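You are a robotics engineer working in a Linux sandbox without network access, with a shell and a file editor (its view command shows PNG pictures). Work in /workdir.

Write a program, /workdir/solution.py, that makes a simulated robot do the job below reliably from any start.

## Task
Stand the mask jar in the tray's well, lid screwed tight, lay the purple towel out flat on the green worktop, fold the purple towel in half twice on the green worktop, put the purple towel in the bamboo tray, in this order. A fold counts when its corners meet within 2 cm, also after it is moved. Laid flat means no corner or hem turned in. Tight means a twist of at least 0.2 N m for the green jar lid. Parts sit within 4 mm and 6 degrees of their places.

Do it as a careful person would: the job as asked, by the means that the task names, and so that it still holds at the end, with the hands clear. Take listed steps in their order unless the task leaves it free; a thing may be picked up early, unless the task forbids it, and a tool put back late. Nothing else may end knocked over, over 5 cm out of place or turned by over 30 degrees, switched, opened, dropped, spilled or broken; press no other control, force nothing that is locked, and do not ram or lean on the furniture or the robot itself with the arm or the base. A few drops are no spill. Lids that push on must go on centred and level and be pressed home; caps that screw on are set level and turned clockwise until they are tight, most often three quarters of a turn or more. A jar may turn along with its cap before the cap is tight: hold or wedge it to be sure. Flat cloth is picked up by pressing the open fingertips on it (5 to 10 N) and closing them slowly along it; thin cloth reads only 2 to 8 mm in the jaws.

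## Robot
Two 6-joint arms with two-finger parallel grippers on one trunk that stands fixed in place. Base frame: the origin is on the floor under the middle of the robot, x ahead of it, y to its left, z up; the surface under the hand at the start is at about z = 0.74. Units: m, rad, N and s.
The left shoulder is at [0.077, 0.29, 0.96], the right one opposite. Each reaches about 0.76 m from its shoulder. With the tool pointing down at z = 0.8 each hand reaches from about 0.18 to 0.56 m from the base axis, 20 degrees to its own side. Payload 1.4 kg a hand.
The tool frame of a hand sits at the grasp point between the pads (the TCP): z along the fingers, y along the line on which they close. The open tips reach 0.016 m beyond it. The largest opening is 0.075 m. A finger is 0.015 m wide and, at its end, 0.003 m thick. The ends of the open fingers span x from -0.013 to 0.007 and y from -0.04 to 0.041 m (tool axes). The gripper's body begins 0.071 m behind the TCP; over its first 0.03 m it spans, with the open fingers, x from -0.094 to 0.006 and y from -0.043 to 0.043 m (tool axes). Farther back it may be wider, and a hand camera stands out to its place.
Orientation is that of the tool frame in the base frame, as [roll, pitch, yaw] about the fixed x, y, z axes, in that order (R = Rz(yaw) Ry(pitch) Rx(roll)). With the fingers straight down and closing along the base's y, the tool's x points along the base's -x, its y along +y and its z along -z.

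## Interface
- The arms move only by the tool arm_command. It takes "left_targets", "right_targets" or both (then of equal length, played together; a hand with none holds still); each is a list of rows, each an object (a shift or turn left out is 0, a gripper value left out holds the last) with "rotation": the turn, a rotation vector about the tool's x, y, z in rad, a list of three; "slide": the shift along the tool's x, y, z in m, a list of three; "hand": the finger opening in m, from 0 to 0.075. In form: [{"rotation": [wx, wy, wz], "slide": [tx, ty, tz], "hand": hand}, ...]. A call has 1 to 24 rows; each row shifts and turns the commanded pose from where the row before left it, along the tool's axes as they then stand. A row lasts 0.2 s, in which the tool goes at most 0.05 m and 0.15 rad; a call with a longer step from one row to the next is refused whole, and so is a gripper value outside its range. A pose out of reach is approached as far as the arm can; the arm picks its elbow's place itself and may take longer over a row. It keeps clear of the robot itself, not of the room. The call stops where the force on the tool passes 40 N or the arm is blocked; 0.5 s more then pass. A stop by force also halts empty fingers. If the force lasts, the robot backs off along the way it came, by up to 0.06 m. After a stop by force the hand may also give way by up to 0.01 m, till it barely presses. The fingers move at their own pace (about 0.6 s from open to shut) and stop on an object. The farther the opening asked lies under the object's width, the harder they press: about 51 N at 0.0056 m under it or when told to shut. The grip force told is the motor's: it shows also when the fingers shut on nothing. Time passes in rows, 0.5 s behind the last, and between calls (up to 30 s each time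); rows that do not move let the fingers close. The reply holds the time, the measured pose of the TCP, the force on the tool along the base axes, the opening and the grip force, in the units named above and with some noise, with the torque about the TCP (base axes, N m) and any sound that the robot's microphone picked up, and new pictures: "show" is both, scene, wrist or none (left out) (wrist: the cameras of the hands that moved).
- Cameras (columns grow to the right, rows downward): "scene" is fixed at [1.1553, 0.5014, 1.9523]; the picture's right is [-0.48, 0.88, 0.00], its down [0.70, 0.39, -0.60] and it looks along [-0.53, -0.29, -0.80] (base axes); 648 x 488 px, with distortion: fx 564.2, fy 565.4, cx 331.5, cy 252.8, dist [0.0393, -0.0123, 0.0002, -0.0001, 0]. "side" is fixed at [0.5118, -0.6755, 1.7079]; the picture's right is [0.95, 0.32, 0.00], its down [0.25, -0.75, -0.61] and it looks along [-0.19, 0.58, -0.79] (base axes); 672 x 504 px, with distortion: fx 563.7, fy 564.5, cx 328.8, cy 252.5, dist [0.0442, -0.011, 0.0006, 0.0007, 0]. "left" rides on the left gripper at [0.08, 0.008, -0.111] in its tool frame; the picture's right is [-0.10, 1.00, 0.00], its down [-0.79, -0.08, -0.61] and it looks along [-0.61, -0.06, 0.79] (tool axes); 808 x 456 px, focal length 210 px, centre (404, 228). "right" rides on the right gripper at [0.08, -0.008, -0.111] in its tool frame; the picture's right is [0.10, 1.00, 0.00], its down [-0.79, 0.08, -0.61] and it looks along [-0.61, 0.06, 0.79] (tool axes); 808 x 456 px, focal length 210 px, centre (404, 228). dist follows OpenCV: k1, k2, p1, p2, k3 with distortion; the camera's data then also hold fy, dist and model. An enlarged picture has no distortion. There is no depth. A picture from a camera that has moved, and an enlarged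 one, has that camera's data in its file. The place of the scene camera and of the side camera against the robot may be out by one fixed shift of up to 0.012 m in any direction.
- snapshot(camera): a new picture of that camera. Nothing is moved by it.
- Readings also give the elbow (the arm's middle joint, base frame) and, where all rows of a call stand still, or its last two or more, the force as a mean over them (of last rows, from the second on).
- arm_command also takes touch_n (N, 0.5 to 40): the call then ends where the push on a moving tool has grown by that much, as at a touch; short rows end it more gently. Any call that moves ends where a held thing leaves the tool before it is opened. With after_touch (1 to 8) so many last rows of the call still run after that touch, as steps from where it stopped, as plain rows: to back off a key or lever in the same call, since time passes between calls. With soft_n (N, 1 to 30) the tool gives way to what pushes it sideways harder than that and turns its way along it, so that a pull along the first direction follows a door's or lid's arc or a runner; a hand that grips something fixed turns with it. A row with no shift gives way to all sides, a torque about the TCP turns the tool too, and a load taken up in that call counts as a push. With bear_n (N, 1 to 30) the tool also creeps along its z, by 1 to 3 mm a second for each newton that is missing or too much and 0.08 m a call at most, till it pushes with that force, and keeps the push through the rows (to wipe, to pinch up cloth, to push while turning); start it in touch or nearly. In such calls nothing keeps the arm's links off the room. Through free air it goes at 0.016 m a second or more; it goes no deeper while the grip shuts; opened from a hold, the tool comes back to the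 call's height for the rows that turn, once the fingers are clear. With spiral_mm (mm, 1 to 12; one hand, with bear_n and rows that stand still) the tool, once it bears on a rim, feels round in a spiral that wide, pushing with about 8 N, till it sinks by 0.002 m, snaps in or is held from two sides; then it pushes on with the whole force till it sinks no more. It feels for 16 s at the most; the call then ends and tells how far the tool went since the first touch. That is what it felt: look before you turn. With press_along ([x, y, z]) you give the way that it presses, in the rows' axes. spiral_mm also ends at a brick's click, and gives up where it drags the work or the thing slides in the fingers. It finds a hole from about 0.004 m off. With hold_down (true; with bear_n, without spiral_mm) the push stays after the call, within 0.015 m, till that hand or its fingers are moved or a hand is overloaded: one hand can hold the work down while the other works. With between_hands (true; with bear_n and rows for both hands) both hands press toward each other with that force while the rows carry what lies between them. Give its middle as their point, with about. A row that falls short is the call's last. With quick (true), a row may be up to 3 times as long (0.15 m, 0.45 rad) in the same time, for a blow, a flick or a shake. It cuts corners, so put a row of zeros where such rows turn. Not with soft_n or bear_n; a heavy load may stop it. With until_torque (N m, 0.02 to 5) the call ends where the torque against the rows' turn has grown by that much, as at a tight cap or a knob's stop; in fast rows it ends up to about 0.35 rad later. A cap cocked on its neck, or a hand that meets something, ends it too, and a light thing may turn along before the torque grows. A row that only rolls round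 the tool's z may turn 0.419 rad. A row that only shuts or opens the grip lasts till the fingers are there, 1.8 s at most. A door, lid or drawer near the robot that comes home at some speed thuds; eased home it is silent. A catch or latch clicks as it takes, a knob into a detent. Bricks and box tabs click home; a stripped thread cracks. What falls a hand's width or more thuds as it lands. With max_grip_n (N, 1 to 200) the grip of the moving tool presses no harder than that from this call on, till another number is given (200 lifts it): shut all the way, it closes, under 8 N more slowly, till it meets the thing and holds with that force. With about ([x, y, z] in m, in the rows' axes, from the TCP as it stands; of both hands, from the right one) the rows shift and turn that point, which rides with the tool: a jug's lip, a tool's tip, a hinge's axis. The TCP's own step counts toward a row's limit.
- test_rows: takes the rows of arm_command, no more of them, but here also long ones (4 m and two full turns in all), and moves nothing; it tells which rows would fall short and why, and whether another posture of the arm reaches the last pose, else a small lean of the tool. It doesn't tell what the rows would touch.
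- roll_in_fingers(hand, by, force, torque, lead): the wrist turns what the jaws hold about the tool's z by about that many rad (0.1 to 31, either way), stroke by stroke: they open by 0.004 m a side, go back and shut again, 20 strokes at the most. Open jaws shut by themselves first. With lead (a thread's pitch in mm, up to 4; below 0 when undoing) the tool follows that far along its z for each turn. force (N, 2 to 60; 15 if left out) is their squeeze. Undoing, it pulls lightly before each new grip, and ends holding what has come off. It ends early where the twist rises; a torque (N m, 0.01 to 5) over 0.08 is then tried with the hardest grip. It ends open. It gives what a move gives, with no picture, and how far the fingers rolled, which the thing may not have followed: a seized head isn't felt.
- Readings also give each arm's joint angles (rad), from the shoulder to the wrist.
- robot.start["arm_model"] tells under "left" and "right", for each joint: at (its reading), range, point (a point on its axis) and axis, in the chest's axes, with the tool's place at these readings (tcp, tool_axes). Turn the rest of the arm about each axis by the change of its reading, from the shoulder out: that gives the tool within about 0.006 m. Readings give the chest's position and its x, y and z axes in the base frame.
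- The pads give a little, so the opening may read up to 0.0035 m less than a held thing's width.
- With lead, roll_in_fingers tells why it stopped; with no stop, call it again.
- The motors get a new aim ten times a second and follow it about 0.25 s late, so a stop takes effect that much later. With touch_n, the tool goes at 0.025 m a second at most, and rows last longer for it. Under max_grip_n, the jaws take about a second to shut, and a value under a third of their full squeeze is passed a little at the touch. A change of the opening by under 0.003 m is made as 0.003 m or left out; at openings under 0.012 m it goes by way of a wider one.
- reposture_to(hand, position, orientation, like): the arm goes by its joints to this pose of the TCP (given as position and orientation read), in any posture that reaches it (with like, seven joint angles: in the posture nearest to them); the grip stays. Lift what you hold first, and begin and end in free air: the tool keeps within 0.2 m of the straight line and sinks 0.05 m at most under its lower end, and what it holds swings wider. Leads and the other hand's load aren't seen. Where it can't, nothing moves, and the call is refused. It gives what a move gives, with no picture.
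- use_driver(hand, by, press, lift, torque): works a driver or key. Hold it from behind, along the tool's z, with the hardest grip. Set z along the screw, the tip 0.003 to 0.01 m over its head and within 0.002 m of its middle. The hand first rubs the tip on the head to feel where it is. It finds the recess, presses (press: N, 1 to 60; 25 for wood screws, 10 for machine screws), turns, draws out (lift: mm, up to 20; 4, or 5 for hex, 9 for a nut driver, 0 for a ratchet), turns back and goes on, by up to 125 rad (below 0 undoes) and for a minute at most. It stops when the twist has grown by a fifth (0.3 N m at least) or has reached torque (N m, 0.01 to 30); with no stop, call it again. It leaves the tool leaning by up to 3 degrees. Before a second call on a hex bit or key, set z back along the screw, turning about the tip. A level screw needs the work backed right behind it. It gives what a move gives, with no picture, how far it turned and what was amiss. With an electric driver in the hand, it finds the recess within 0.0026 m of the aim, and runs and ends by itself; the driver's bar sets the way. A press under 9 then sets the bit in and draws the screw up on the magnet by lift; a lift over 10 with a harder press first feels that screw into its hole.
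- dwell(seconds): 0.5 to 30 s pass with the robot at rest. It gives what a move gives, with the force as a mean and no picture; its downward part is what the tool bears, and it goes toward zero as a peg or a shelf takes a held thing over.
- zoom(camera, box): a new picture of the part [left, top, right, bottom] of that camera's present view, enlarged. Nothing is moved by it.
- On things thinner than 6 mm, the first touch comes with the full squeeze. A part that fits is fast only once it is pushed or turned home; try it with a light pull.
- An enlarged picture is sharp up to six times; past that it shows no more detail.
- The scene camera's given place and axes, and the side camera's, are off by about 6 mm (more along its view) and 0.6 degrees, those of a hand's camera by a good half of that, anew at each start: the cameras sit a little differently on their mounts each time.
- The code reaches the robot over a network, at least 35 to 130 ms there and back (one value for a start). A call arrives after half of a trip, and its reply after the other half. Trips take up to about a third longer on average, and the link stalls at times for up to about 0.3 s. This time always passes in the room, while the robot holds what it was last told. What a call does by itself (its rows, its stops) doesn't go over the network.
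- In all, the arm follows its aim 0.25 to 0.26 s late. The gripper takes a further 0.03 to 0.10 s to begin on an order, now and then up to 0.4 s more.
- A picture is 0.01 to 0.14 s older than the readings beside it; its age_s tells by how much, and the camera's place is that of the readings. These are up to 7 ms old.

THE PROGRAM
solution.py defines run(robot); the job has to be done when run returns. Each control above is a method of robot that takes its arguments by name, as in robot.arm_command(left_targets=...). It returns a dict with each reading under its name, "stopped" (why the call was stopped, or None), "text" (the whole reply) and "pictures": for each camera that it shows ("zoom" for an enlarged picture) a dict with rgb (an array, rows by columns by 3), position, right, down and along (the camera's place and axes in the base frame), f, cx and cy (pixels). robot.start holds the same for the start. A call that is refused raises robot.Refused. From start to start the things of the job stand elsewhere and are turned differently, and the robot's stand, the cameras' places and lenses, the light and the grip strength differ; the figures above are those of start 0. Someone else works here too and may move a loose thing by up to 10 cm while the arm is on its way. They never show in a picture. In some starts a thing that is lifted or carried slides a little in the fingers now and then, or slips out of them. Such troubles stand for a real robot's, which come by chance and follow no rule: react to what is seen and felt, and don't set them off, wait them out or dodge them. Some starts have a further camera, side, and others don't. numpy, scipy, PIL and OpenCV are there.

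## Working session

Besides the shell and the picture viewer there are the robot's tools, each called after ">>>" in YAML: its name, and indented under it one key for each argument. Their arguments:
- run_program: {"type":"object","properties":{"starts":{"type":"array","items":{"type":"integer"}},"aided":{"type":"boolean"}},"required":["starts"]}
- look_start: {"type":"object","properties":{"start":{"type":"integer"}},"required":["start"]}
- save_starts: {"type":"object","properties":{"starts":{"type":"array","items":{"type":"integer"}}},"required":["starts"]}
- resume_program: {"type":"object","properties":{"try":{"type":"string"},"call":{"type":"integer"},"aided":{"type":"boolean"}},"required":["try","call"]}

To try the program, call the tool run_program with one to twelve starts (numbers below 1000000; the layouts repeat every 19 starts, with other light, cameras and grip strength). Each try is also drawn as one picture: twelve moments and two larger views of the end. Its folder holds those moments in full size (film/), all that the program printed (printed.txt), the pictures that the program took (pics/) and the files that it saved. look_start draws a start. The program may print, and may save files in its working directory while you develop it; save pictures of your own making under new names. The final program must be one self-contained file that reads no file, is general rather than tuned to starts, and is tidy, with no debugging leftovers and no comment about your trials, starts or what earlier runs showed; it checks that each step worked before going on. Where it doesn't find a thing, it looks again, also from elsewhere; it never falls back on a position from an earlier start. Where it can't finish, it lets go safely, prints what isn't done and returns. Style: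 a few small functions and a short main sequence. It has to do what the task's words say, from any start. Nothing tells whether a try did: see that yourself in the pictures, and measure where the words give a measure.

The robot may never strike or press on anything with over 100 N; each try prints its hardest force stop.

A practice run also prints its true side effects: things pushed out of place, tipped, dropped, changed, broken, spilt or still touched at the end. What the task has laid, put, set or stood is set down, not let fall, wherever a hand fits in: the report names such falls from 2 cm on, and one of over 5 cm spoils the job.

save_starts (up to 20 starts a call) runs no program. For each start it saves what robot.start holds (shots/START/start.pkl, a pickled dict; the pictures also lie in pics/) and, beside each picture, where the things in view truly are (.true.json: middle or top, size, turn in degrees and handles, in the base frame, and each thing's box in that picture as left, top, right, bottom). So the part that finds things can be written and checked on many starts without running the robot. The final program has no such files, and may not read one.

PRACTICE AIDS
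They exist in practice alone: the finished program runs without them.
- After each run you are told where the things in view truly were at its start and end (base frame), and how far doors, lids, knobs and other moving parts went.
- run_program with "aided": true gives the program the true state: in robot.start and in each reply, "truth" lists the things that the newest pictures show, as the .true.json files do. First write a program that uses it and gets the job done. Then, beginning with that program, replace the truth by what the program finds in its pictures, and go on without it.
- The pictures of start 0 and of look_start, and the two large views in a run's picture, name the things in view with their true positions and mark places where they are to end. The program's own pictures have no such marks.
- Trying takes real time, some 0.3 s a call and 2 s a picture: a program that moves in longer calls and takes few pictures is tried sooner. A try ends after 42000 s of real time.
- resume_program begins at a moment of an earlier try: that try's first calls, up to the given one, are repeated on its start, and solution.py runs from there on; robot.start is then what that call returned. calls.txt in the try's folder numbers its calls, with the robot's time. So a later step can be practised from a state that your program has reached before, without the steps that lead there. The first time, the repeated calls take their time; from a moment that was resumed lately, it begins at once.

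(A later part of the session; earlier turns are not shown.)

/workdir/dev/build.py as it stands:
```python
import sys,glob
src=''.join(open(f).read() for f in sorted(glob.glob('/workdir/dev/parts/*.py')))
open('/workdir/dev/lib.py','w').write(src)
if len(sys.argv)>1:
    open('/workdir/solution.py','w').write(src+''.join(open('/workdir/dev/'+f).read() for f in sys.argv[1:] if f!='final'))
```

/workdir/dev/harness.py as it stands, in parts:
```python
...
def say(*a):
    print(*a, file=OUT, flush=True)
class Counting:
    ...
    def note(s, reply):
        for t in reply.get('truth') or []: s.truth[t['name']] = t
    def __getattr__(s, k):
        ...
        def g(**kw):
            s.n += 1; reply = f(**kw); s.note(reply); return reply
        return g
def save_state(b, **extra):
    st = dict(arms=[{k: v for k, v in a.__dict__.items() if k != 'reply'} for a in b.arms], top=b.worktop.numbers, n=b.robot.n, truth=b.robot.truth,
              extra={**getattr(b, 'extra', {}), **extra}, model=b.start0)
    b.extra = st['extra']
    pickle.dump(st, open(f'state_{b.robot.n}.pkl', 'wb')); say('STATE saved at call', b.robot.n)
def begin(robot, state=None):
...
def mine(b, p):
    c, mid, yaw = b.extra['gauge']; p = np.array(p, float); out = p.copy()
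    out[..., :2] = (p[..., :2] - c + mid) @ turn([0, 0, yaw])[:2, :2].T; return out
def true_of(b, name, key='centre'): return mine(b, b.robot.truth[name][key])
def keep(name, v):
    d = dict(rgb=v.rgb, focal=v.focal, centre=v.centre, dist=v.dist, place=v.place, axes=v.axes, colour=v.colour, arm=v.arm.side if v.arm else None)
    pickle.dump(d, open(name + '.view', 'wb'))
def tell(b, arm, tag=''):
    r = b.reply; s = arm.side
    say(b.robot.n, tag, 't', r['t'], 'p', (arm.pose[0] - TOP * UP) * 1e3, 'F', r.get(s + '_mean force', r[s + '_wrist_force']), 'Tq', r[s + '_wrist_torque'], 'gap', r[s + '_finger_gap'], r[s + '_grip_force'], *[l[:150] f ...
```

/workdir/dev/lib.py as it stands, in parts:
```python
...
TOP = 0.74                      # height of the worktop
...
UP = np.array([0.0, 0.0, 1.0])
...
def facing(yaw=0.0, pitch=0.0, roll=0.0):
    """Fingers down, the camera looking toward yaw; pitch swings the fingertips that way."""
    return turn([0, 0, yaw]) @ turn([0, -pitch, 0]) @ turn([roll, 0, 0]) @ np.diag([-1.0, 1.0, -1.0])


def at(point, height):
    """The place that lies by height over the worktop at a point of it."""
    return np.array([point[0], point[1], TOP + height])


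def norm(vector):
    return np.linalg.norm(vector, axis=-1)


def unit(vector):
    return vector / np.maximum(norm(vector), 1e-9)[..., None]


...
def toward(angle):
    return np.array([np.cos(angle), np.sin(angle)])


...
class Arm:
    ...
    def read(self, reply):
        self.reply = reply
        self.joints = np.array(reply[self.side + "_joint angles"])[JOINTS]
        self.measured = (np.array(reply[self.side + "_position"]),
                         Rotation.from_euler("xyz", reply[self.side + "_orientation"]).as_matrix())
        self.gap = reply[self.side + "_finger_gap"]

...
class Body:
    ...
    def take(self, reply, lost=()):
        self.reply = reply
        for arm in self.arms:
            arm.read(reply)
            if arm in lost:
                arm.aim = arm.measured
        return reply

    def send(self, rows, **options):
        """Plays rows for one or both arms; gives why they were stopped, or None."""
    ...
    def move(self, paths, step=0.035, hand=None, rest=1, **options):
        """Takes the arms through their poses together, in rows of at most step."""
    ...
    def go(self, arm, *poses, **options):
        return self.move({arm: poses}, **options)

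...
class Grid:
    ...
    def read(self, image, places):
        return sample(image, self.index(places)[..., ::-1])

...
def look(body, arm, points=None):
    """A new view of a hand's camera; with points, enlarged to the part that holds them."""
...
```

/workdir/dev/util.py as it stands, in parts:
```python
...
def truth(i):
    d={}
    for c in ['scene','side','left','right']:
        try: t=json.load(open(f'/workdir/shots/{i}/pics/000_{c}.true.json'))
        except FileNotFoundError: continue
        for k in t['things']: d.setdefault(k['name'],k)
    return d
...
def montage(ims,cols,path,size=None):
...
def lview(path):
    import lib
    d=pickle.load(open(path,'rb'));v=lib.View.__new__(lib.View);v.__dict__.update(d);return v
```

```bash
cd /workdir; cat runs/007_start13/dev.txt | cut -c1-330
```

```text
9 above t 19.6 p [402.  249.2  34.8] F [0.9, -0.38, 0.85] Tq [0.0, 0.05, 0.0] gap 0.075 0.1
every row is in reach
11 cmd 0.02 t 21.2 p [402.9 248.6  24.1] F [0.18, -0.32, 0.98] Tq [0.03, 0.03, 0.01] gap 0.075 0.1
12 cmd 0.016 t 22.4 p [400.9 249.8  19.3] F [-0.34, 0.06, 0.73] Tq [0.02, 0.02, 0.01] gap 0.075 0.0
13 cmd 0.012 t 23.6 p [402.  248.8  18.3] F [-0.48, -0.01, 2.89] Tq [0.05, 0.01, 0.02] gap 0.075 0.1
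14 cmd 0.008 t 24.7 p [402.1 249.2  18. ] F [-0.13, -0.69, 4.63] Tq [0.09, -0.01, 0.04] gap 0.075 0.1
15 cmd 0.004 t 25.9 p [402.1 249.4  17.2] F [-2.41, -0.13, 7.57] Tq [0.22, -0.01, 0.03] gap 0.075 0.2
16 cmd 0 t 27.1 p [402.1 249.6  17. ] F [-2.82, -0.72, 9.84] Tq [0.29, 0.03, 0.0] gap 0.075 0.2
17 cmd 0.004 t 28.3 p [402.1 249.3  17.2] F [-1.04, -0.43, 5.85] Tq [0.21, 0.13, -0.02] gap 0.075 0.1
18 cmd 0.008 t 29.4 p [402.2 249.4  17.5] F [-1.12, -0.49, 3.69] Tq [0.17, -0.03, -0.02] gap 0.075 0.0
19 cmd 0.012 t 30.6 p [402.1 249.5  17.7] F [1.01, -0.75, 3.2] Tq [0.13, 0.02, -0.05] gap 0.075 0.1
20 cmd 0.016 t 31.8 p [402.1 249.2  18.1] F [1.04, -0.94, 0.83] Tq [0.12, 0.01, 0.0] gap 0.075 0.1
21 cmd 0.02 t 33.0 p [401.  249.2  18.3] F [-0.64, -0.11, -0.4] Tq [0.03, -0.02, 0.03] gap 0.075 0.2
22 cmd 0.03 t 34.4 p [398.8 249.8  26.4] F [-0.46, -0.35, -1.4] Tq [0.02, -0.03, 0.0] gap 0.075 0.0
23 bear t 37.9 p [402.3 249.6  16.9] F [-1.94, -0.15, 9.26] Tq [0.04, 0.06, -0.02] gap 0.075 0.1
t: 37.9
left_position: [0.4056, 0.2507, 0.7542]
left_orientation: [3.138, 0.004, 3.128]
left_wrist_force: [-0.4, 1.1, 13.1]
left_mean force: [-1.94, -0.15, 9.26]
left_wrist_torque: [0.04, 0.06, -0.02]
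left_finger_gap: 0.075
left_grip_force: 0.1
left_joint angles: [0.129, 0.738, 0.0, 1.763, 0.637, 1.574, 0.115]
left_elbow: [0.2559, 0.2741, 1.155]
right_position: [0.3599, -0.2476, 1.0002]
right_orientation: [3.136, 0.01, -2.841]
right_wrist_force: [-1.6, -0.6, -1.1]
right_mean force: [-1.25, 0.19, -0.44]
right_wrist_torque: [-0.01, 0.0, -0.01]
right_finger_gap: 0.075
right_grip_force: 0.0
right_joint angles: [0.185, 0.288, 0.0, 1.412, 1.433, 1.564, -0.115]
right_elbow: [0.1529, -0.2819, 1.2129]
left joints allow a turn about the tool's z of: [2.269, -1.92]
chest position: [-0.0002, -0.0001, 0.9602]
chest axes: [[1.0, 0.0, 0.0002], [0.0, 1.0, 0.0001], [-0.0002, -0.0001, 1.0]]
every row is in reach
25 dwell t 39.6 p [402.3 249.6  16.9] F [-1.26, 0.13, 12.88] Tq [0.05, 0.03, -0.01] gap 0.075 0.0
26 still t 40.7 p [402.3 249.6  16.9] F [-1.59, 0.11, 12.84] Tq [0.06, 0.05, -0.02] gap 0.075 0.0
27 cmd 50 t 41.9 p [393.7 251.   21.9] F [2.24, -0.57, -1.93] Tq [0.0, 0.09, 0.04] gap 0.075 0.1
28 repost t 42.7 p [398.4 249.2  47. ] F [-1.5, -0.7, -1.5] Tq [0.0, -0.04, -0.02] gap 0.075 0.0
29 cmd 30 t 43.9 p [402.  249.5  33.6] F [0.34, 0.05, 1.45] Tq [-0.03, 0.02, 0.02] gap 0.075 0.0
30 cmd 10 t 45.9 p [403.  249.6  17.9] F [1.33, -0.64, 4.55] Tq [0.15, 0.0, 0.01] gap 0.075 0.0
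31 g 0.06 t 47.3 p [402.9 250.   17.9] F [0.1, -0.16, 3.75] Tq [0.04, -0.03, -0.01] gap 0.0601 1.1
32 g 0.04 t 48.6 p [403.  249.9  17.8] F [-0.22, -0.31, 4.64] Tq [-0.02, -0.07, 0.02] gap 0.0403 1.4
33 g 0.02 t 50.0 p [403.  249.9  17.8] F [0.09, 0.1, 4.02] Tq [-0.03, 0.02, 0.0] gap 0.0205 0.1
34 g 0 t 51.4 p [403.1 249.9  17.8] F [0.04, -0.07, 3.47] Tq [0.0, -0.02, 0.0] gap 0.0 40.8
35 cmd 30 t 52.6 p [398.1 250.4  26.3] F [1.18, -0.55, -2.06] Tq [0.01, 0.02, -0.02] gap 0.0 40.6
36 cmd 0.024 t 54.0 p [400.6 249.8  25.5] F [-0.46, -0.14, 0.53] Tq [0.01, 0.06, 0.0] gap 0.0 41.1
37 cmd 0.02 t 55.1 p [401.  249.9  22.7] F [-0.83, -0.03, 1.29] Tq [-0.02, 0.06, 0.02] gap 0.0 40.9
38 cmd 0.016 t 56.3 p [401.3 250.1  18.4] F [-0.83, -0.13, 1.15] Tq [0.01, 0.03, 0.0] gap 0.0 41.4
39 cmd 0.012 t 57.5 p [401.9 249.7  17.9] F [0.57, 0.25, 4.43] Tq [-0.01, 0.02, 0.03] gap 0.0 41.2
40 cmd 0.008 t 58.7 p [401.9 249.8  17.7] F [0.28, -0.17, 5.04] Tq [0.02, 0.0, 0.01] gap 0.0 41.5
41 cmd 50 t 60.1 p [400.2 252.4  46.6] F [-0.98, 0.14, -1.25] Tq [0.03, -0.05, -0.04] gap 0.075 0.0
```

```bash
cd /workdir/dev; cat >> harness.py <<'EOF'
def box(c,r,h): return np.array([[c[0]+i*r,c[1]+j*r,TOP+k*h] for i in(-1,1) for j in(-1,1) for k in(0,1)])
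def towel(b,tag=''):
    t=b.robot.truth['purple towel'];c=mine(b,t['own_corners'])
    say('   towel',tag,((c-TOP*UP)*1e3).round().astype(int).tolist(),'top',round(t['top_z']-TOP,3),'open',t['lies_open'],'sides',norm(c-np.roll(c,-1,0))*1e3,{k:v for k,v in t.items() if k not in('name','centre','corners','top_z','own_corners','lies_open','box')})
    return c
def shot(b,name,cam='scene'):
    r=b.robot.snapshot(camera=cam);cv2.imwrite(name+'.png',r['pictures'][cam]['rgb'][...,::-1])
EOF
cat > exp7.py <<'EOF'
def run(robot):
    b=begin(robot,'/workdir/runs/005_start13/state_8.pkl');L,R=b.arms
    c=towel(b);m=true_of(b,'purple towel')
    b.move({L:[(at([.3,.3],.25),facing())],R:[(at(m+[.04,-.02,0],.2),facing(.3))]},rest=2)
    keep('t1',look(b,R,box(m,.13,.05)))
    # corner 1 by right, corner 2 by left
    g=[]
    for k in(1,2):
        out=unit(c[k,:2]-m[:2]);g.append(c[k,:2]-.025*out)
    yR,yL=0.7,-0.7
    b.move({R:[(at(g[0],.1),facing(yR-1.2))],L:[(at(g[1],.1),facing(yL+1.2))]},rest=2,hand=.04)
    keep('t2',look(b,R,box(c[1],.06,.02)));keep('t3',look(b,L,box(c[2],.06,.02)))
    b.move({R:[(at(g[0],.03),facing(yR-1.2)),(at(g[0],.004),facing(yR-1.2))],L:[(at(g[1],.03),facing(yL+1.2)),(at(g[1],.004),facing(yL+1.2))]},rest=2,step=.015);tell(b,R);tell(b,L)
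    keep('t4',look(b,R,box(c[1],.06,.02)));keep('t5',look(b,L,box(c[2],.06,.02)))
    b.send({a:[{'hand':h} for h in(.032,.024,.016,.008,0)]+[{}] for a in b.arms});tell(b,R);tell(b,L)
    keep('t6',look(b,R,box(c[1],.06,.02)));keep('t7',look(b,L,box(c[2],.06,.02)));towel(b)
    b.move({R:[(at(g[0],.1),facing(yR-1.2))],L:[(at(g[1],.1),facing(yL+1.2))]},rest=2,show='both');tell(b,R);tell(b,L);towel(b)
    keep('t8',look(b,R));shot(b,'s1')
    save_state(b)
EOF
python3 build.py harness.py exp7.py
```

```text
(no output)
```

>>> resume_program:
  try: "runs/005_start13"
  call: 8
  aided: true

```text
start 13: the program ran to its end; ended at 35 s after 21 calls; force stops 0; side effects: fa towel is still touched; picture: runs/008_start13/film.png
truly, at the start (base frame, m): mask jar middle [0.328, 0.376, 0.764], turned -78.0 degrees; green jar lid middle [0.495, 0.354, 0.747], turned 57.0 degrees; purple towel middle [0.368, 0.01, 0.766], its own corners [[0.296, -0.061, 0.743], [0.461, -0.083, 0.743], [0.45, 0.109, 0.743], [0.284, -0.035, 0.769]], 26% lying open; green worktop top [0.435, -0.012, 0.74], turned -90.0 degrees; tray top [0.301, -0.348, 0.745], turned -90.0 degrees; compact lid middle [0.305, 0.57, 0.814], turned to -0.0 degrees (shut 0.0, open 115.0); blush compact middle [0.305, 0.57, 0.805], turned -90.0 degrees; tester wipe middle [0.404, 0.517, 0.804], its own corners [[0.373, 0.55, 0.803], [0.375, 0.49, 0.803], [0.435, 0.484, 0.803], [0.433, 0.544, 0.803]], 100% lying open; stray mascara middle [0.395, 0.63, 0.86], turned 0.0 degrees; tester brush middle [0.338, 0.687, 0.808], turned 86.0 degrees; bamboo tray middle [0.337, -0.348, 0.753], turned -90.0 degrees; tester brush middle [0.338, 0.727, 0.808], turned 86.0 degrees; glass cloth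 middle [0.538, 0.588, 0.803], its own corners [[0.459, 0.66, 0.804], [0.467, 0.512, 0.803], [0.614, 0.517, 0.803], [0.606, 0.665, 0.803]], 100% lying open
truly, at the end (base frame, m): mask jar middle [0.328, 0.376, 0.764], turned -78.0 degrees; green jar lid middle [0.495, 0.354, 0.747], turned 57.0 degrees; purple towel middle [0.369, 0.007, 0.77], its own corners [[0.296, -0.061, 0.743], [0.46, -0.094, 0.743], [0.449, 0.098, 0.826], [0.29, -0.042, 0.753]], 25% lying open; green worktop top [0.435, -0.012, 0.74], turned -90.0 degrees; tray top [0.301, -0.348, 0.745], turned -90.0 degrees; bamboo tray middle [0.337, -0.348, 0.753], turned -90.0 degrees; polish shaker cord middle [0.834, -0.032, 0.952]; polish shaker plug middle [0.792, -0.04, 1.04], turned 90.0 degrees; tester wipe middle [0.404, 0.517, 0.804], its own corners [[0.373, 0.55, 0.803], [0.375, 0.49, 0.803], [0.435, 0.484, 0.803], [0.433, 0.544, 0.803]], 100% lying open
truly, parts that move: compact lid turns from 0 (shut) to 115 (open) degrees: -0 at the start, -0 to -0 on the way, -0 at the end
```

```bash
cd /workdir/dev; cat ../runs/008_start13/dev.txt | cut -c1-330; cat > mv.py <<'EOF'
import sys,os
from util import *
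run=sys.argv[1];cols=int(sys.argv[2]);ims=[]
for n in sys.argv[3:]:
    p=f'/workdir/runs/{run}/{n}'
    ims.append(lview(p+'.view').rgb if os.path.exists(p+'.view') else cv2.imread(p+'.png')[...,::-1])
W=1616//cols
ims=[cv2.resize(i,(W,int(i.shape[0]*W/i.shape[1])),interpolation=cv2.INTER_AREA) if i.shape[1]>W else i for i in ims]
montage(ims,cols,'/workdir/pics/m.png')
EOF
python3 mv.py 008_start13 2 t1 t2 t3 t5 t6 t7
```

```text
   towel  [[291, -62, 3], [456, -84, 3], [446, 108, 3], [279, -36, 29]] top 0.087 open 0.26 sides [166.5 192.3 221.3  38.7] {}
17  t 24.9 p [432.2 -91.9  20.2] F [-1.36, -1.36, 5.28] Tq [0.05, -0.05, 0.02] gap 0.04 0.1
17  t 24.9 p [432.7  87.   21.6] F [-0.13, 0.97, 6.21] Tq [-0.05, -0.01, 0.0] gap 0.04 0.1
22  t 32.6 p [434.5 -89.4  20.9] F [-0.83, -0.21, 3.62] Tq [-0.01, 0.02, -0.04] gap 0.0 4.2
22  t 32.6 p [435.5  82.7  21.4] F [-0.14, 0.18, 5.97] Tq [-0.06, 0.02, 0.06] gap 0.0043 51.0
   towel  [[291, -62, 3], [450, -96, 1], [451, 91, 9], [276, -32, 33]] top 0.083 open 0.25 sides [162.6 187.2 214.4  45. ] {}
27  t 34.5 p [431.1 -92.5 103.9] F [-0.38, -0.04, -1.01] Tq [0.08, 0.02, -0.04] gap 0.0 3.8
27  t 34.5 p [430.2  88.9  98.1] F [-0.25, 0.44, -1.03] Tq [-0.05, 0.0, 0.0] gap 0.0043 50.4
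   towel  [[291, -62, 3], [455, -95, 3], [445, 97, 86], [285, -43, 13]] top 0.109 open 0.25 sides [167.3 209.5 224.1  22.3] {}
STATE saved at call 29
```

View /workdir/pics/m.png

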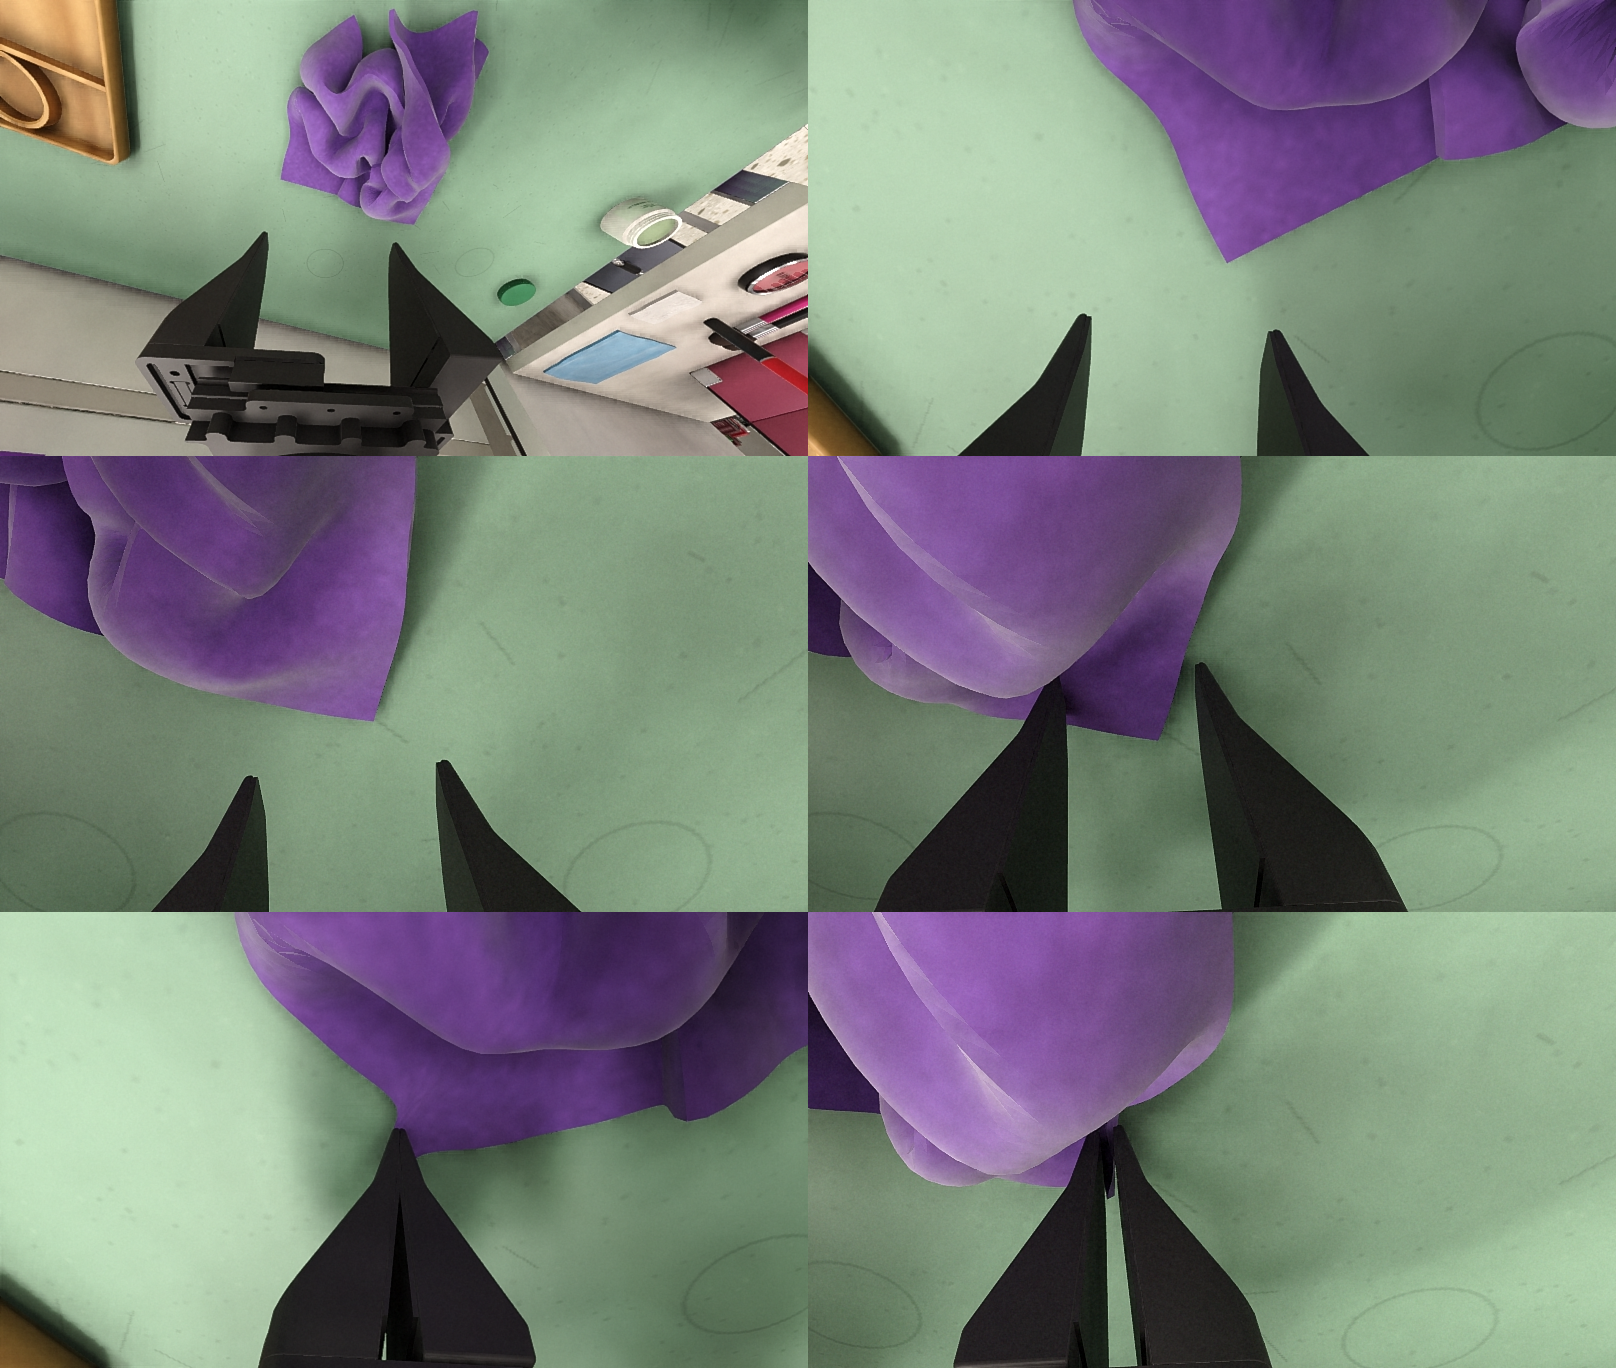

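```bash
cd /workdir/dev; cat >> harness.py <<'EOF'
def pinch0(b,spots,opening=.04,depth=.004,rows=5):
    b.move({a:[(at(p,.06),F)] for a,(p,F) in spots.items()},hand=opening,rest=0)
    b.move({a:[(at(p,.03),F),(at(p,depth),F)] for a,(p,F) in spots.items()},rest=2,step=.015)
    for a in spots: tell(b,a,'pressed')
    b.send({a:[{'hand':h} for h in np.linspace(opening,0,rows+1)[1:].tolist()]+[{}] for a in spots},show='wrist')
    for a in spots: tell(b,a,'shut')
EOF
cat > exp8.py <<'EOF'
def run(robot):
    b=begin(robot,'/workdir/runs/008_start13/state_29.pkl');L,R=b.arms
    shot(b,'s0');c=towel(b);m=true_of(b,'purple towel')
    out=toward(-.75);g=c[1,:2]-.032*out
    pinch0(b,{R:(g,facing(-.75))},opening=.04);towel(b)
    keep('t1',look(b,R,box(c[1],.06,.02)))
    b.go(R,(at(g,.1),facing(-.75)),rest=2,show='both');tell(b,R);towel(b)
    save_state(b)
    for w,h in((.22,.2),(.24,.28),(.26,.28),(.28,.28)):
        b.move({L:[(at([.42,w/2],h),facing(.3,.3))],R:[(at([.42,-w/2],h),facing(-.3,.3))]},rest=3,show='both');tell(b,L);tell(b,R);towel(b);shot(b,f's{w}')
    keep('t2',look(b,R))
    save_state(b)
EOF
python3 build.py harness.py exp8.py
```

```text
(no output)
```

>>> resume_program:
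  try: "runs/008_start13"
  call: 29
  aided: true

```text
start 13: the program ran to its end; ended at 50 s after 16 calls; force stops 0; side effects: fa towel is still touched; picture: runs/009_start13/film.png
truly, at the start (base frame, m): mask jar middle [0.328, 0.376, 0.764], turned -78.0 degrees; green jar lid middle [0.495, 0.354, 0.747], turned 57.0 degrees; purple towel middle [0.368, 0.01, 0.766], its own corners [[0.296, -0.061, 0.743], [0.461, -0.083, 0.743], [0.45, 0.109, 0.743], [0.284, -0.035, 0.769]], 26% lying open; green worktop top [0.435, -0.012, 0.74], turned -90.0 degrees; tray top [0.301, -0.348, 0.745], turned -90.0 degrees; compact lid middle [0.305, 0.57, 0.814], turned to -0.0 degrees (shut 0.0, open 115.0); blush compact middle [0.305, 0.57, 0.805], turned -90.0 degrees; tester wipe middle [0.404, 0.517, 0.804], its own corners [[0.373, 0.55, 0.803], [0.375, 0.49, 0.803], [0.435, 0.484, 0.803], [0.433, 0.544, 0.803]], 100% lying open; stray mascara middle [0.395, 0.63, 0.86], turned 0.0 degrees; tester brush middle [0.338, 0.687, 0.808], turned 86.0 degrees; bamboo tray middle [0.337, -0.348, 0.753], turned -90.0 degrees; tester brush middle [0.338, 0.727, 0.808], turned 86.0 degrees; glass cloth middle [0.538, 0.588, 0.803], its own corners [[0.459, 0.66, 0.804], [0.467, 0.512, 0.803], [0.614, 0.517, 0.803], [0.606, 0.665, 0.803]], 100% lying open
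truly, at the end (base frame, m): mask jar middle [0.328, 0.376, 0.764], turned -78.0 degrees; green jar lid middle [0.495, 0.354, 0.747], turned 57.0 degrees; purple towel middle [0.393, 0.023, 0.8], its own corners [[0.315, -0.157, 0.75], [0.484, -0.155, 0.743], [0.439, 0.143, 1.013], [0.37, 0.032, 0.793]], 42% lying open; green worktop top [0.435, -0.012, 0.74], turned -90.0 degrees; tray top [0.301, -0.348, 0.745], turned -90.0 degrees; bamboo tray middle [0.337, -0.348, 0.753], turned -90.0 degrees; polish shaker plug middle [0.792, -0.04, 1.04], turned 90.0 degrees; polish shaker cord middle [0.834, -0.032, 0.952]; gel nail lamp plug middle [0.792, -0.34, 1.04], turned 90.0 degrees; gel brush middle [0.854, -0.2, 1.001], turned -64.0 degrees; tester wipe middle [0.404, 0.517, 0.804], its own corners [[0.373, 0.55, 0.803], [0.375, 0.49, 0.803], [0.435, 0.484, 0.803], [0.433, 0.544, 0.803]], 100% lying open
truly, parts that move: compact lid turns from 0 (shut) to 115 (open) degrees: -0 at the start, -0 to -0 on the way, -0 at the end
```

```bash
cd /workdir/dev; cat ../runs/009_start13/dev.txt | cut -c1-330; python3 mv.py 009_start13 2 t1 s0.28
```

```text
   towel  [[291, -62, 3], [455, -95, 3], [445, 97, 86], [285, -43, 13]] top 0.109 open 0.25 sides [167.3 209.5 224.1  22.3] {}
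32 pressed t 37.6 p [426.8 -97.7  20.7] F [-1.54, -0.6, 4.68] Tq [0.03, -0.07, 0.0] gap 0.04 0.1
33 shut t 40.8 p [431.  -94.4  20.8] F [0.08, 0.13, 3.84] Tq [0.02, -0.01, -0.03] gap 0.0019 59.7
   towel  [[291, -62, 3], [451, -104, 2], [445, 97, 86], [285, -43, 13]] top 0.109 open 0.25 sides [165.4 218.  224.1  22.3] {}
36  t 42.6 p [422.2 -98.8 102. ] F [-1.82, -0.1, -1.1] Tq [0.06, 0.02, -0.02] gap 0.0019 60.2
   towel  [[286, -67, 3], [444, -109, 75], [445, 97, 86], [285, -44, 11]] top 0.108 open 0.26 sides [178.6 206.3 225.4  24.4] {}
STATE saved at call 36
37  t 44.6 p [422.9 109.8 197.2] F [2.19, -0.7, -0.16] Tq [-0.05, 0.05, 0.13] gap 0.004 49.8 stopped in row 8 (right hand): the held thing left the tool; the commanded pose is now the measured one
37  t 44.6 p [ 414.  -137.7  205.3] F [2.02, 0.44, 0.48] Tq [0.04, 0.04, -0.04] gap 0.0 45.6 stopped in row 8 (right hand): the held thing left the tool; the commanded pose is now the measured one
   towel  [[305, -138, 7], [470, -183, 3], [439, 116, 192], [315, -35, 27]] top 0.192 open 0.43 sides [171.1 355.2 255.3 105.4] {}
39  t 46.5 p [419.  118.8 276.9] F [-2.61, 0.89, -2.16] Tq [-0.07, -0.01, 0.11] gap 0.004 49.4
39  t 46.5 p [ 419.6 -120.1  281. ] F [-3.0, -2.09, -2.31] Tq [0.01, 0.0, 0.03] gap 0.0 46.6
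   towel  [[306, -156, 10], [475, -169, 3], [434, 123, 273], [372, 17, 49]] top 0.273 open 0.42 sides [169.6 399.9 255.5 188.9] {}
41  t 48.0 p [419.7 127.9 277.9] F [2.34, -1.86, 1.38] Tq [-0.02, 0.0, 0.12] gap 0.004 49.6
41  t 48.0 p [ 420.2 -127.8  276.7] F [3.78, 2.44, 1.97] Tq [-0.02, 0.04, -0.02] gap 0.0 46.1
   towel  [[307, -157, 10], [476, -164, 3], [435, 132, 274], [368, 24, 52]] top 0.274 open 0.42 sides [169.3 403.5 255.8 195.3] {}
43  t 49.5 p [419.8 138.  277.3] F [3.4, -2.2, 1.57] Tq [-0.01, -0.02, 0.15] gap 0.004 49.9
43  t 49.5 p [ 419.5 -139.   277.7] F [3.14, 2.13, 2.05] Tq [-0.02, 0.02, 0.0] gap 0.0 45.4
   towel  [[310, -158, 10], [479, -156, 3], [435, 142, 273], [366, 31, 53]] top 0.273 open 0.42 sides [169.2 404.6 255.9 201.5] {}
STATE saved at call 45
```

View /workdir/pics/m.png

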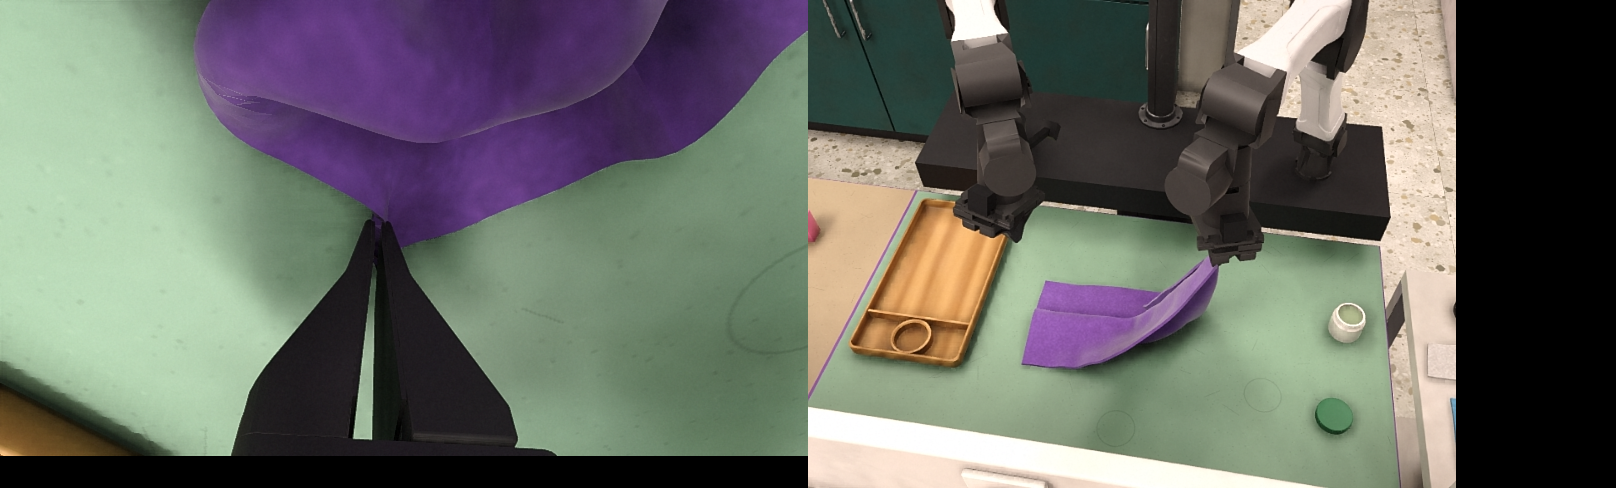

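```bash
cd /workdir; cut -c1-260 runs/008_start13/calls.txt | tail -24; ls runs/008_start13 runs/008_start13/pics | head -40
```

```text
6 12.9 s arm_command
7 15.1 s arm_command
8 16.9 s arm_command
9 19.3 s arm_command
10 19.3 s snapshot
11 19.4 s zoom
12 22.2 s arm_command
13 22.3 s snapshot
14 22.4 s zoom
15 22.4 s snapshot
16 22.5 s zoom
17 24.9 s arm_command
18 25.0 s snapshot
19 25.1 s zoom
20 25.1 s snapshot
21 25.2 s zoom
22 32.6 s arm_command
23 32.7 s snapshot
24 32.8 s zoom
25 32.9 s snapshot
26 32.9 s zoom
27 34.5 s arm_command
28 34.6 s snapshot
29 34.7 s snapshot
runs/008_start13:
calls.txt
dev.txt
film
film.png
pics
printed.txt
s1.png
solution.py
state_29.pkl
t1.view
t2.view
t3.view
t4.view
t5.view
t6.view
t7.view
t8.view

runs/008_start13/pics:
012_left.json
012_left.png
012_right.json
012_right.png
014_right.json
014_right.png
015_zoom.json
015_zoom.png
018_right.json
018_right.png
019_zoom.json
019_zoom.png
020_left.json
020_left.png
021_zoom.json
021_zoom.png
023_right.json
023_right.png
024_zoom.json
024_zoom.png
```

```bash
cd /workdir/dev; python3 - <<'EOF'
s=open('harness.py').read()
s=s.replace("""            s.n += 1; reply = f(**kw); s.note(reply); return reply
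""","""            s.n += 1; reply = f(**kw); s.note(reply)
            odd = [l[:300] for l in reply['text'].split('\\n') if not l.startswith(('left_', 'right_', 'chest', 't:', 'left joints allow', 'right joints allow', 'stops so far', 'picture'))]
            if odd and k not in ('snapshot', 'zoom', 'test_rows'): say('  !', s.n, k, odd)
            return reply
""")
s=s.replace(""", r[s + '_grip_force'], *[l[:150] for l in r['text'].split('\\n') if not l.startswith(('left', 'right', 'chest', 't:'))])""",""", r[s + '_grip_force'], 'miss', (arm.measured[0] - arm.aim[0]) * 1e3)""")
open('harness.py','w').write(s)
EOF
cat > exp9.py <<'EOF'
def run(robot):
    b=begin(robot,'/workdir/runs/005_start13/state_8.pkl');L,R=b.arms
    c=towel(b);m=true_of(b,'purple towel')
    g=[c[k,:2]-.025*unit(c[k,:2]-m[:2]) for k in(1,2)]
    b.move({R:[(at(g[0],.1),facing(-.5))],L:[(at(g[1],.1),facing(.5))]},rest=2,hand=.04);tell(b,R);tell(b,L);say(list(b.reply.keys()))
    b.move({R:[(at([.35,-.3],.2),facing())]},rest=2);tell(b,R)
    b.take(b.robot.reposture_to(hand='right',position=R.aim[0].tolist(),orientation=Rotation.from_matrix(R.aim[1]).as_euler('xyz').tolist()));tell(b,R)
    pinch0(b,{L:(g[1],facing(.5))},depth=0,rows=2)
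    b.go(L,(at(g[1],.08),facing(.5)),(at([.45,.25],.06),facing(.3)),rest=2,show='both');tell(b,L);c=towel(b);shot(b,'s1')
    g=c[1,:2]+[-.016,.034]
    pinch0(b,{R:(g,facing(0))},opening=.05,depth=0,rows=2);towel(b)
    keep('t1',look(b,R,box(c[1],.06,.02)))
    b.go(R,(at(g,.06),facing(0)),rest=2,show='both');tell(b,R);towel(b)
    save_state(b)
    for w,h in((.33,.15),(.35,.3),(.37,.3),(.39,.3)):
        b.move({L:[(at([.42,.05+w/2],h),facing(0,.3))],R:[(at([.42,.05-w/2],h),facing(0,.3))]},rest=3,show='both');tell(b,L);tell(b,R);towel(b);shot(b,f's{w}')
    keep('t2',look(b,R))
    save_state(b)
EOF
python3 build.py harness.py exp9.py
```

```text
(no output)
```

>>> resume_program:
  try: "runs/005_start13"
  call: 8
  aided: true

```text
start 13: the program ran to its end; ended at 50 s after 23 calls; force stops 0; side effects: fa towel is still touched; picture: runs/010_start13/film.png
truly, at the start (base frame, m): mask jar middle [0.328, 0.376, 0.764], turned -78.0 degrees; green jar lid middle [0.495, 0.354, 0.747], turned 57.0 degrees; purple towel middle [0.368, 0.01, 0.766], its own corners [[0.296, -0.061, 0.743], [0.461, -0.083, 0.743], [0.45, 0.109, 0.743], [0.284, -0.035, 0.769]], 26% lying open; green worktop top [0.435, -0.012, 0.74], turned -90.0 degrees; tray top [0.301, -0.348, 0.745], turned -90.0 degrees; compact lid middle [0.305, 0.57, 0.814], turned to -0.0 degrees (shut 0.0, open 115.0); blush compact middle [0.305, 0.57, 0.805], turned -90.0 degrees; tester wipe middle [0.404, 0.517, 0.804], its own corners [[0.373, 0.55, 0.803], [0.375, 0.49, 0.803], [0.435, 0.484, 0.803], [0.433, 0.544, 0.803]], 100% lying open; stray mascara middle [0.395, 0.63, 0.86], turned 0.0 degrees; tester brush middle [0.338, 0.687, 0.808], turned 86.0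 degrees; bamboo tray middle [0.337, -0.348, 0.753], turned -90.0 degrees; tester brush middle [0.338, 0.727, 0.808], turned 86.0 degrees; glass cloth middle [0.538, 0.588, 0.803], its own corners [[0.459, 0.66, 0.804], [0.467, 0.512, 0.803], [0.614, 0.517, 0.803], [0.606, 0.665, 0.803]], 100% lying open
truly, at the end (base frame, m): mask jar middle [0.328, 0.376, 0.764], turned -78.0 degrees; green jar lid middle [0.495, 0.354, 0.747], turned 57.0 degrees; purple towel middle [0.407, 0.038, 0.905], its own corners [[0.393, -0.171, 0.777], [0.444, -0.135, 1.005], [0.443, 0.237, 1.034], [0.4, 0.254, 0.793]], 16% lying open; green worktop top [0.435, -0.012, 0.74], turned -90.0 degrees; tray top [0.301, -0.348, 0.745], turned -90.0 degrees; tester wipe middle [0.404, 0.517, 0.804], its own corners [[0.373, 0.55, 0.803], [0.375, 0.49, 0.803], [0.435, 0.484, 0.803], [0.433, 0.544, 0.803]], 100% lying open; bamboo tray middle [0.337, -0.348, 0.753], turned -90.0 degrees; polish shaker plug middle [0.792, -0.04, 1.04], turned 90.0 degrees; compact lid middle [0.305, 0.57, 0.814], turned to -0.0 degrees (shut 0.0, open 115.0); blush compact middle [0.305, 0.57, 0.805], turned -90.0 degrees; gel nail lamp plug middle [0.792, -0.34, 1.04], turned 90.0 degrees; polish shaker cord middle [0.834, -0.032, 0.952]; stray mascara middle [0.395, 0.63, 0.86], turned 0.0 degrees; gel brush middle [0.854, -0.2, 1.001], turned -64.0 degrees; glass cloth middle [0.538, 0.588, 0.803], its own corners [[0.459, 0.66, 0.804], [0.467, 0.512, 0.803], [0.614, 0.517, 0.803], [0.606, 0.665, 0.803]], 100% lying open
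truly, parts that move: compact lid turns from 0 (shut) to 115 (open) degrees: -0 at the start, -0 to -0 on the way, -0 at the end
```

```bash
cd /workdir/dev; cat ../runs/010_start13/dev.txt | cut -c1-400; python3 mv.py 010_start13 2 s1 t1 s0.39 t2
```

```text
   towel  [[291, -62, 3], [456, -84, 3], [446, 108, 3], [279, -36, 29]] top 0.087 open 0.26 sides [166.5 192.3 221.3  38.7] {}
9  t 19.6 p [439.6 -69.5 102.9] F [-3.71, -1.95, -0.03] Tq [-0.05, -0.02, 0.05] gap 0.04 0.0 miss [ 0.9 -3.3  2.9]
9  t 19.6 p [428.4  91.  103.9] F [-3.8, 2.05, -0.34] Tq [0.0, 0.04, -0.01] gap 0.04 0.1 miss [-1.3  2.3  3.9]
['stopped', 'text', 't', 'left_position', 'left_orientation', 'left_wrist_force', 'left_mean force', 'left_wrist_torque', 'left_finger_gap', 'left_grip_force', 'left_joint angles', 'left_elbow', 'right_position', 'right_orientation', 'right_wrist_force', 'right_mean force', 'right_wrist_torque', 'right_finger_gap', 'right_grip_force', 'right_joint angles', 'right_elbow', "left joints allow a turn 
10  t 22.2 p [ 351.3 -300.4  198.6] F [2.26, 0.01, 0.08] Tq [-0.02, 0.03, -0.06] gap 0.04 0.1 miss [ 1.3 -0.4 -1.4]
11  t 22.9 p [ 351.3 -300.   198.4] F [-0.2, -0.2, -0.5] Tq [-0.04, -0.01, 0.01] gap 0.04 0.2 miss [ 1.3 -0.  -1.6]
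13 pressed t 26.1 p [432.3  86.6  21.1] F [-3.03, 2.44, 8.0] Tq [-0.1, -0.1, 0.01] gap 0.04 0.1 miss [ 2.7 -2.1 21.1]
14 shut t 32.3 p [437.1  81.1  20.8] F [0.25, 0.31, 7.29] Tq [-0.05, 0.03, -0.01] gap 0.0047 18.5 miss [ 7.5 -7.6 20.8]
15  t 34.9 p [451.4 249.7  62.3] F [0.11, 0.05, 0.78] Tq [0.0, 0.01, 0.06] gap 0.0043 17.6 miss [ 1.4 -0.3  2.3]
   towel  [[286, -67, 3], [456, -84, 3], [468, 255, 50], [282, 70, 33]] top 0.054 open 0.38 sides [170.8 342.4 262.9 140.3] {}
18 pressed t 39.3 p [442.2 -49.7  20.2] F [-1.18, -1.54, 7.49] Tq [-0.02, 0.05, 0.0] gap 0.0499 0.0 miss [ 1.9  0.3 20.2]
19 shut t 40.9 p [442.3 -47.7  20.2] F [-0.81, -0.21, 6.37] Tq [-0.11, 0.02, 0.01] gap 0.0034 59.6 miss [ 2.   2.2 20.3]
   towel  [[286, -67, 3], [457, -62, 2], [468, 255, 50], [282, 70, 32]] top 0.053 open 0.38 sides [171.1 320.8 263.  140.1] {}
22  t 42.5 p [438.6 -51.1  51.3] F [-1.28, -1.12, -1.63] Tq [0.0, -0.02, -0.02] gap 0.0034 60.3 miss [-1.9 -1.  -8.9]
   towel  [[286, -67, 3], [449, -55, 13], [468, 255, 50], [282, 70, 32]] top 0.053 open 0.38 sides [163.7 312.7 263.  140.1] {}
STATE saved at call 22
23  t 44.5 p [421.5 216.9 148.6] F [3.14, -0.51, 0.13] Tq [-0.03, 0.07, 0.08] gap 0.0043 17.1 miss [ 1.5  1.9 -1.5]
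23  t 44.5 p [ 418.7 -113.6  146.7] F [2.86, 1.97, 0.3] Tq [0.03, -0.01, -0.02] gap 0.0034 60.1 miss [-1.3  1.5 -3.4]
   towel  [[278, -69, 5], [438, -114, 114], [440, 218, 143], [283, 73, 29]] top 0.146 open 0.46 sides [198.8 333.3 242.2 144.1] {}
25  t 46.8 p [419.9 225.5 300.9] F [-3.68, 0.2, -2.41] Tq [-0.01, 0.0, 0.04] gap 0.0043 17.1 miss [-0.2  0.5  0.9]
25  t 46.8 p [ 419.1 -123.2  300.4] F [-5.31, -1.98, -3.25] Tq [0.03, -0.03, -0.02] gap 0.0034 59.8 miss [-0.9  1.8  0.4]
   towel  [[376, -174, 44], [438, -124, 268], [438, 224, 296], [434, 246, 58]] top 0.299 open 0.25 sides [237.7 349.1 239.  424.1] {}
27  t 48.3 p [421.8 234.3 302. ] F [0.01, -0.7, -0.34] Tq [-0.03, -0.02, 0.12] gap 0.0043 17.2 miss [ 1.8 -0.7  2. ]
27  t 48.3 p [ 420.4 -132.4  297.9] F [3.03, 2.15, 1.51] Tq [-0.08, 0.05, -0.05] gap 0.0034 60.1 miss [ 0.3  2.6 -2.2]
   towel  [[396, -174, 37], [440, -133, 265], [439, 233, 297], [405, 254, 55]] top 0.297 open 0.2 sides [235.8 367.4 245.3 428.5] {}
29  t 49.8 p [421.  238.2 299.8] F [2.78, -2.75, 1.31] Tq [0.02, 0.03, 0.08] gap 0.0043 17.0 miss [ 1.  -6.8 -0.2]
29  t 49.8 p [ 420.  -137.1  298.3] F [3.19, 3.58, 2.15] Tq [-0.03, 0.0, -0.05] gap 0.0034 59.6 miss [-0.1  8.  -1.6]
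   towel  [[405, -174, 37], [439, -136, 265], [439, 236, 294], [394, 253, 53]] top 0.297 open 0.16 sides [233.6 373.1 245.8 427.5] {}
STATE saved at call 31
```

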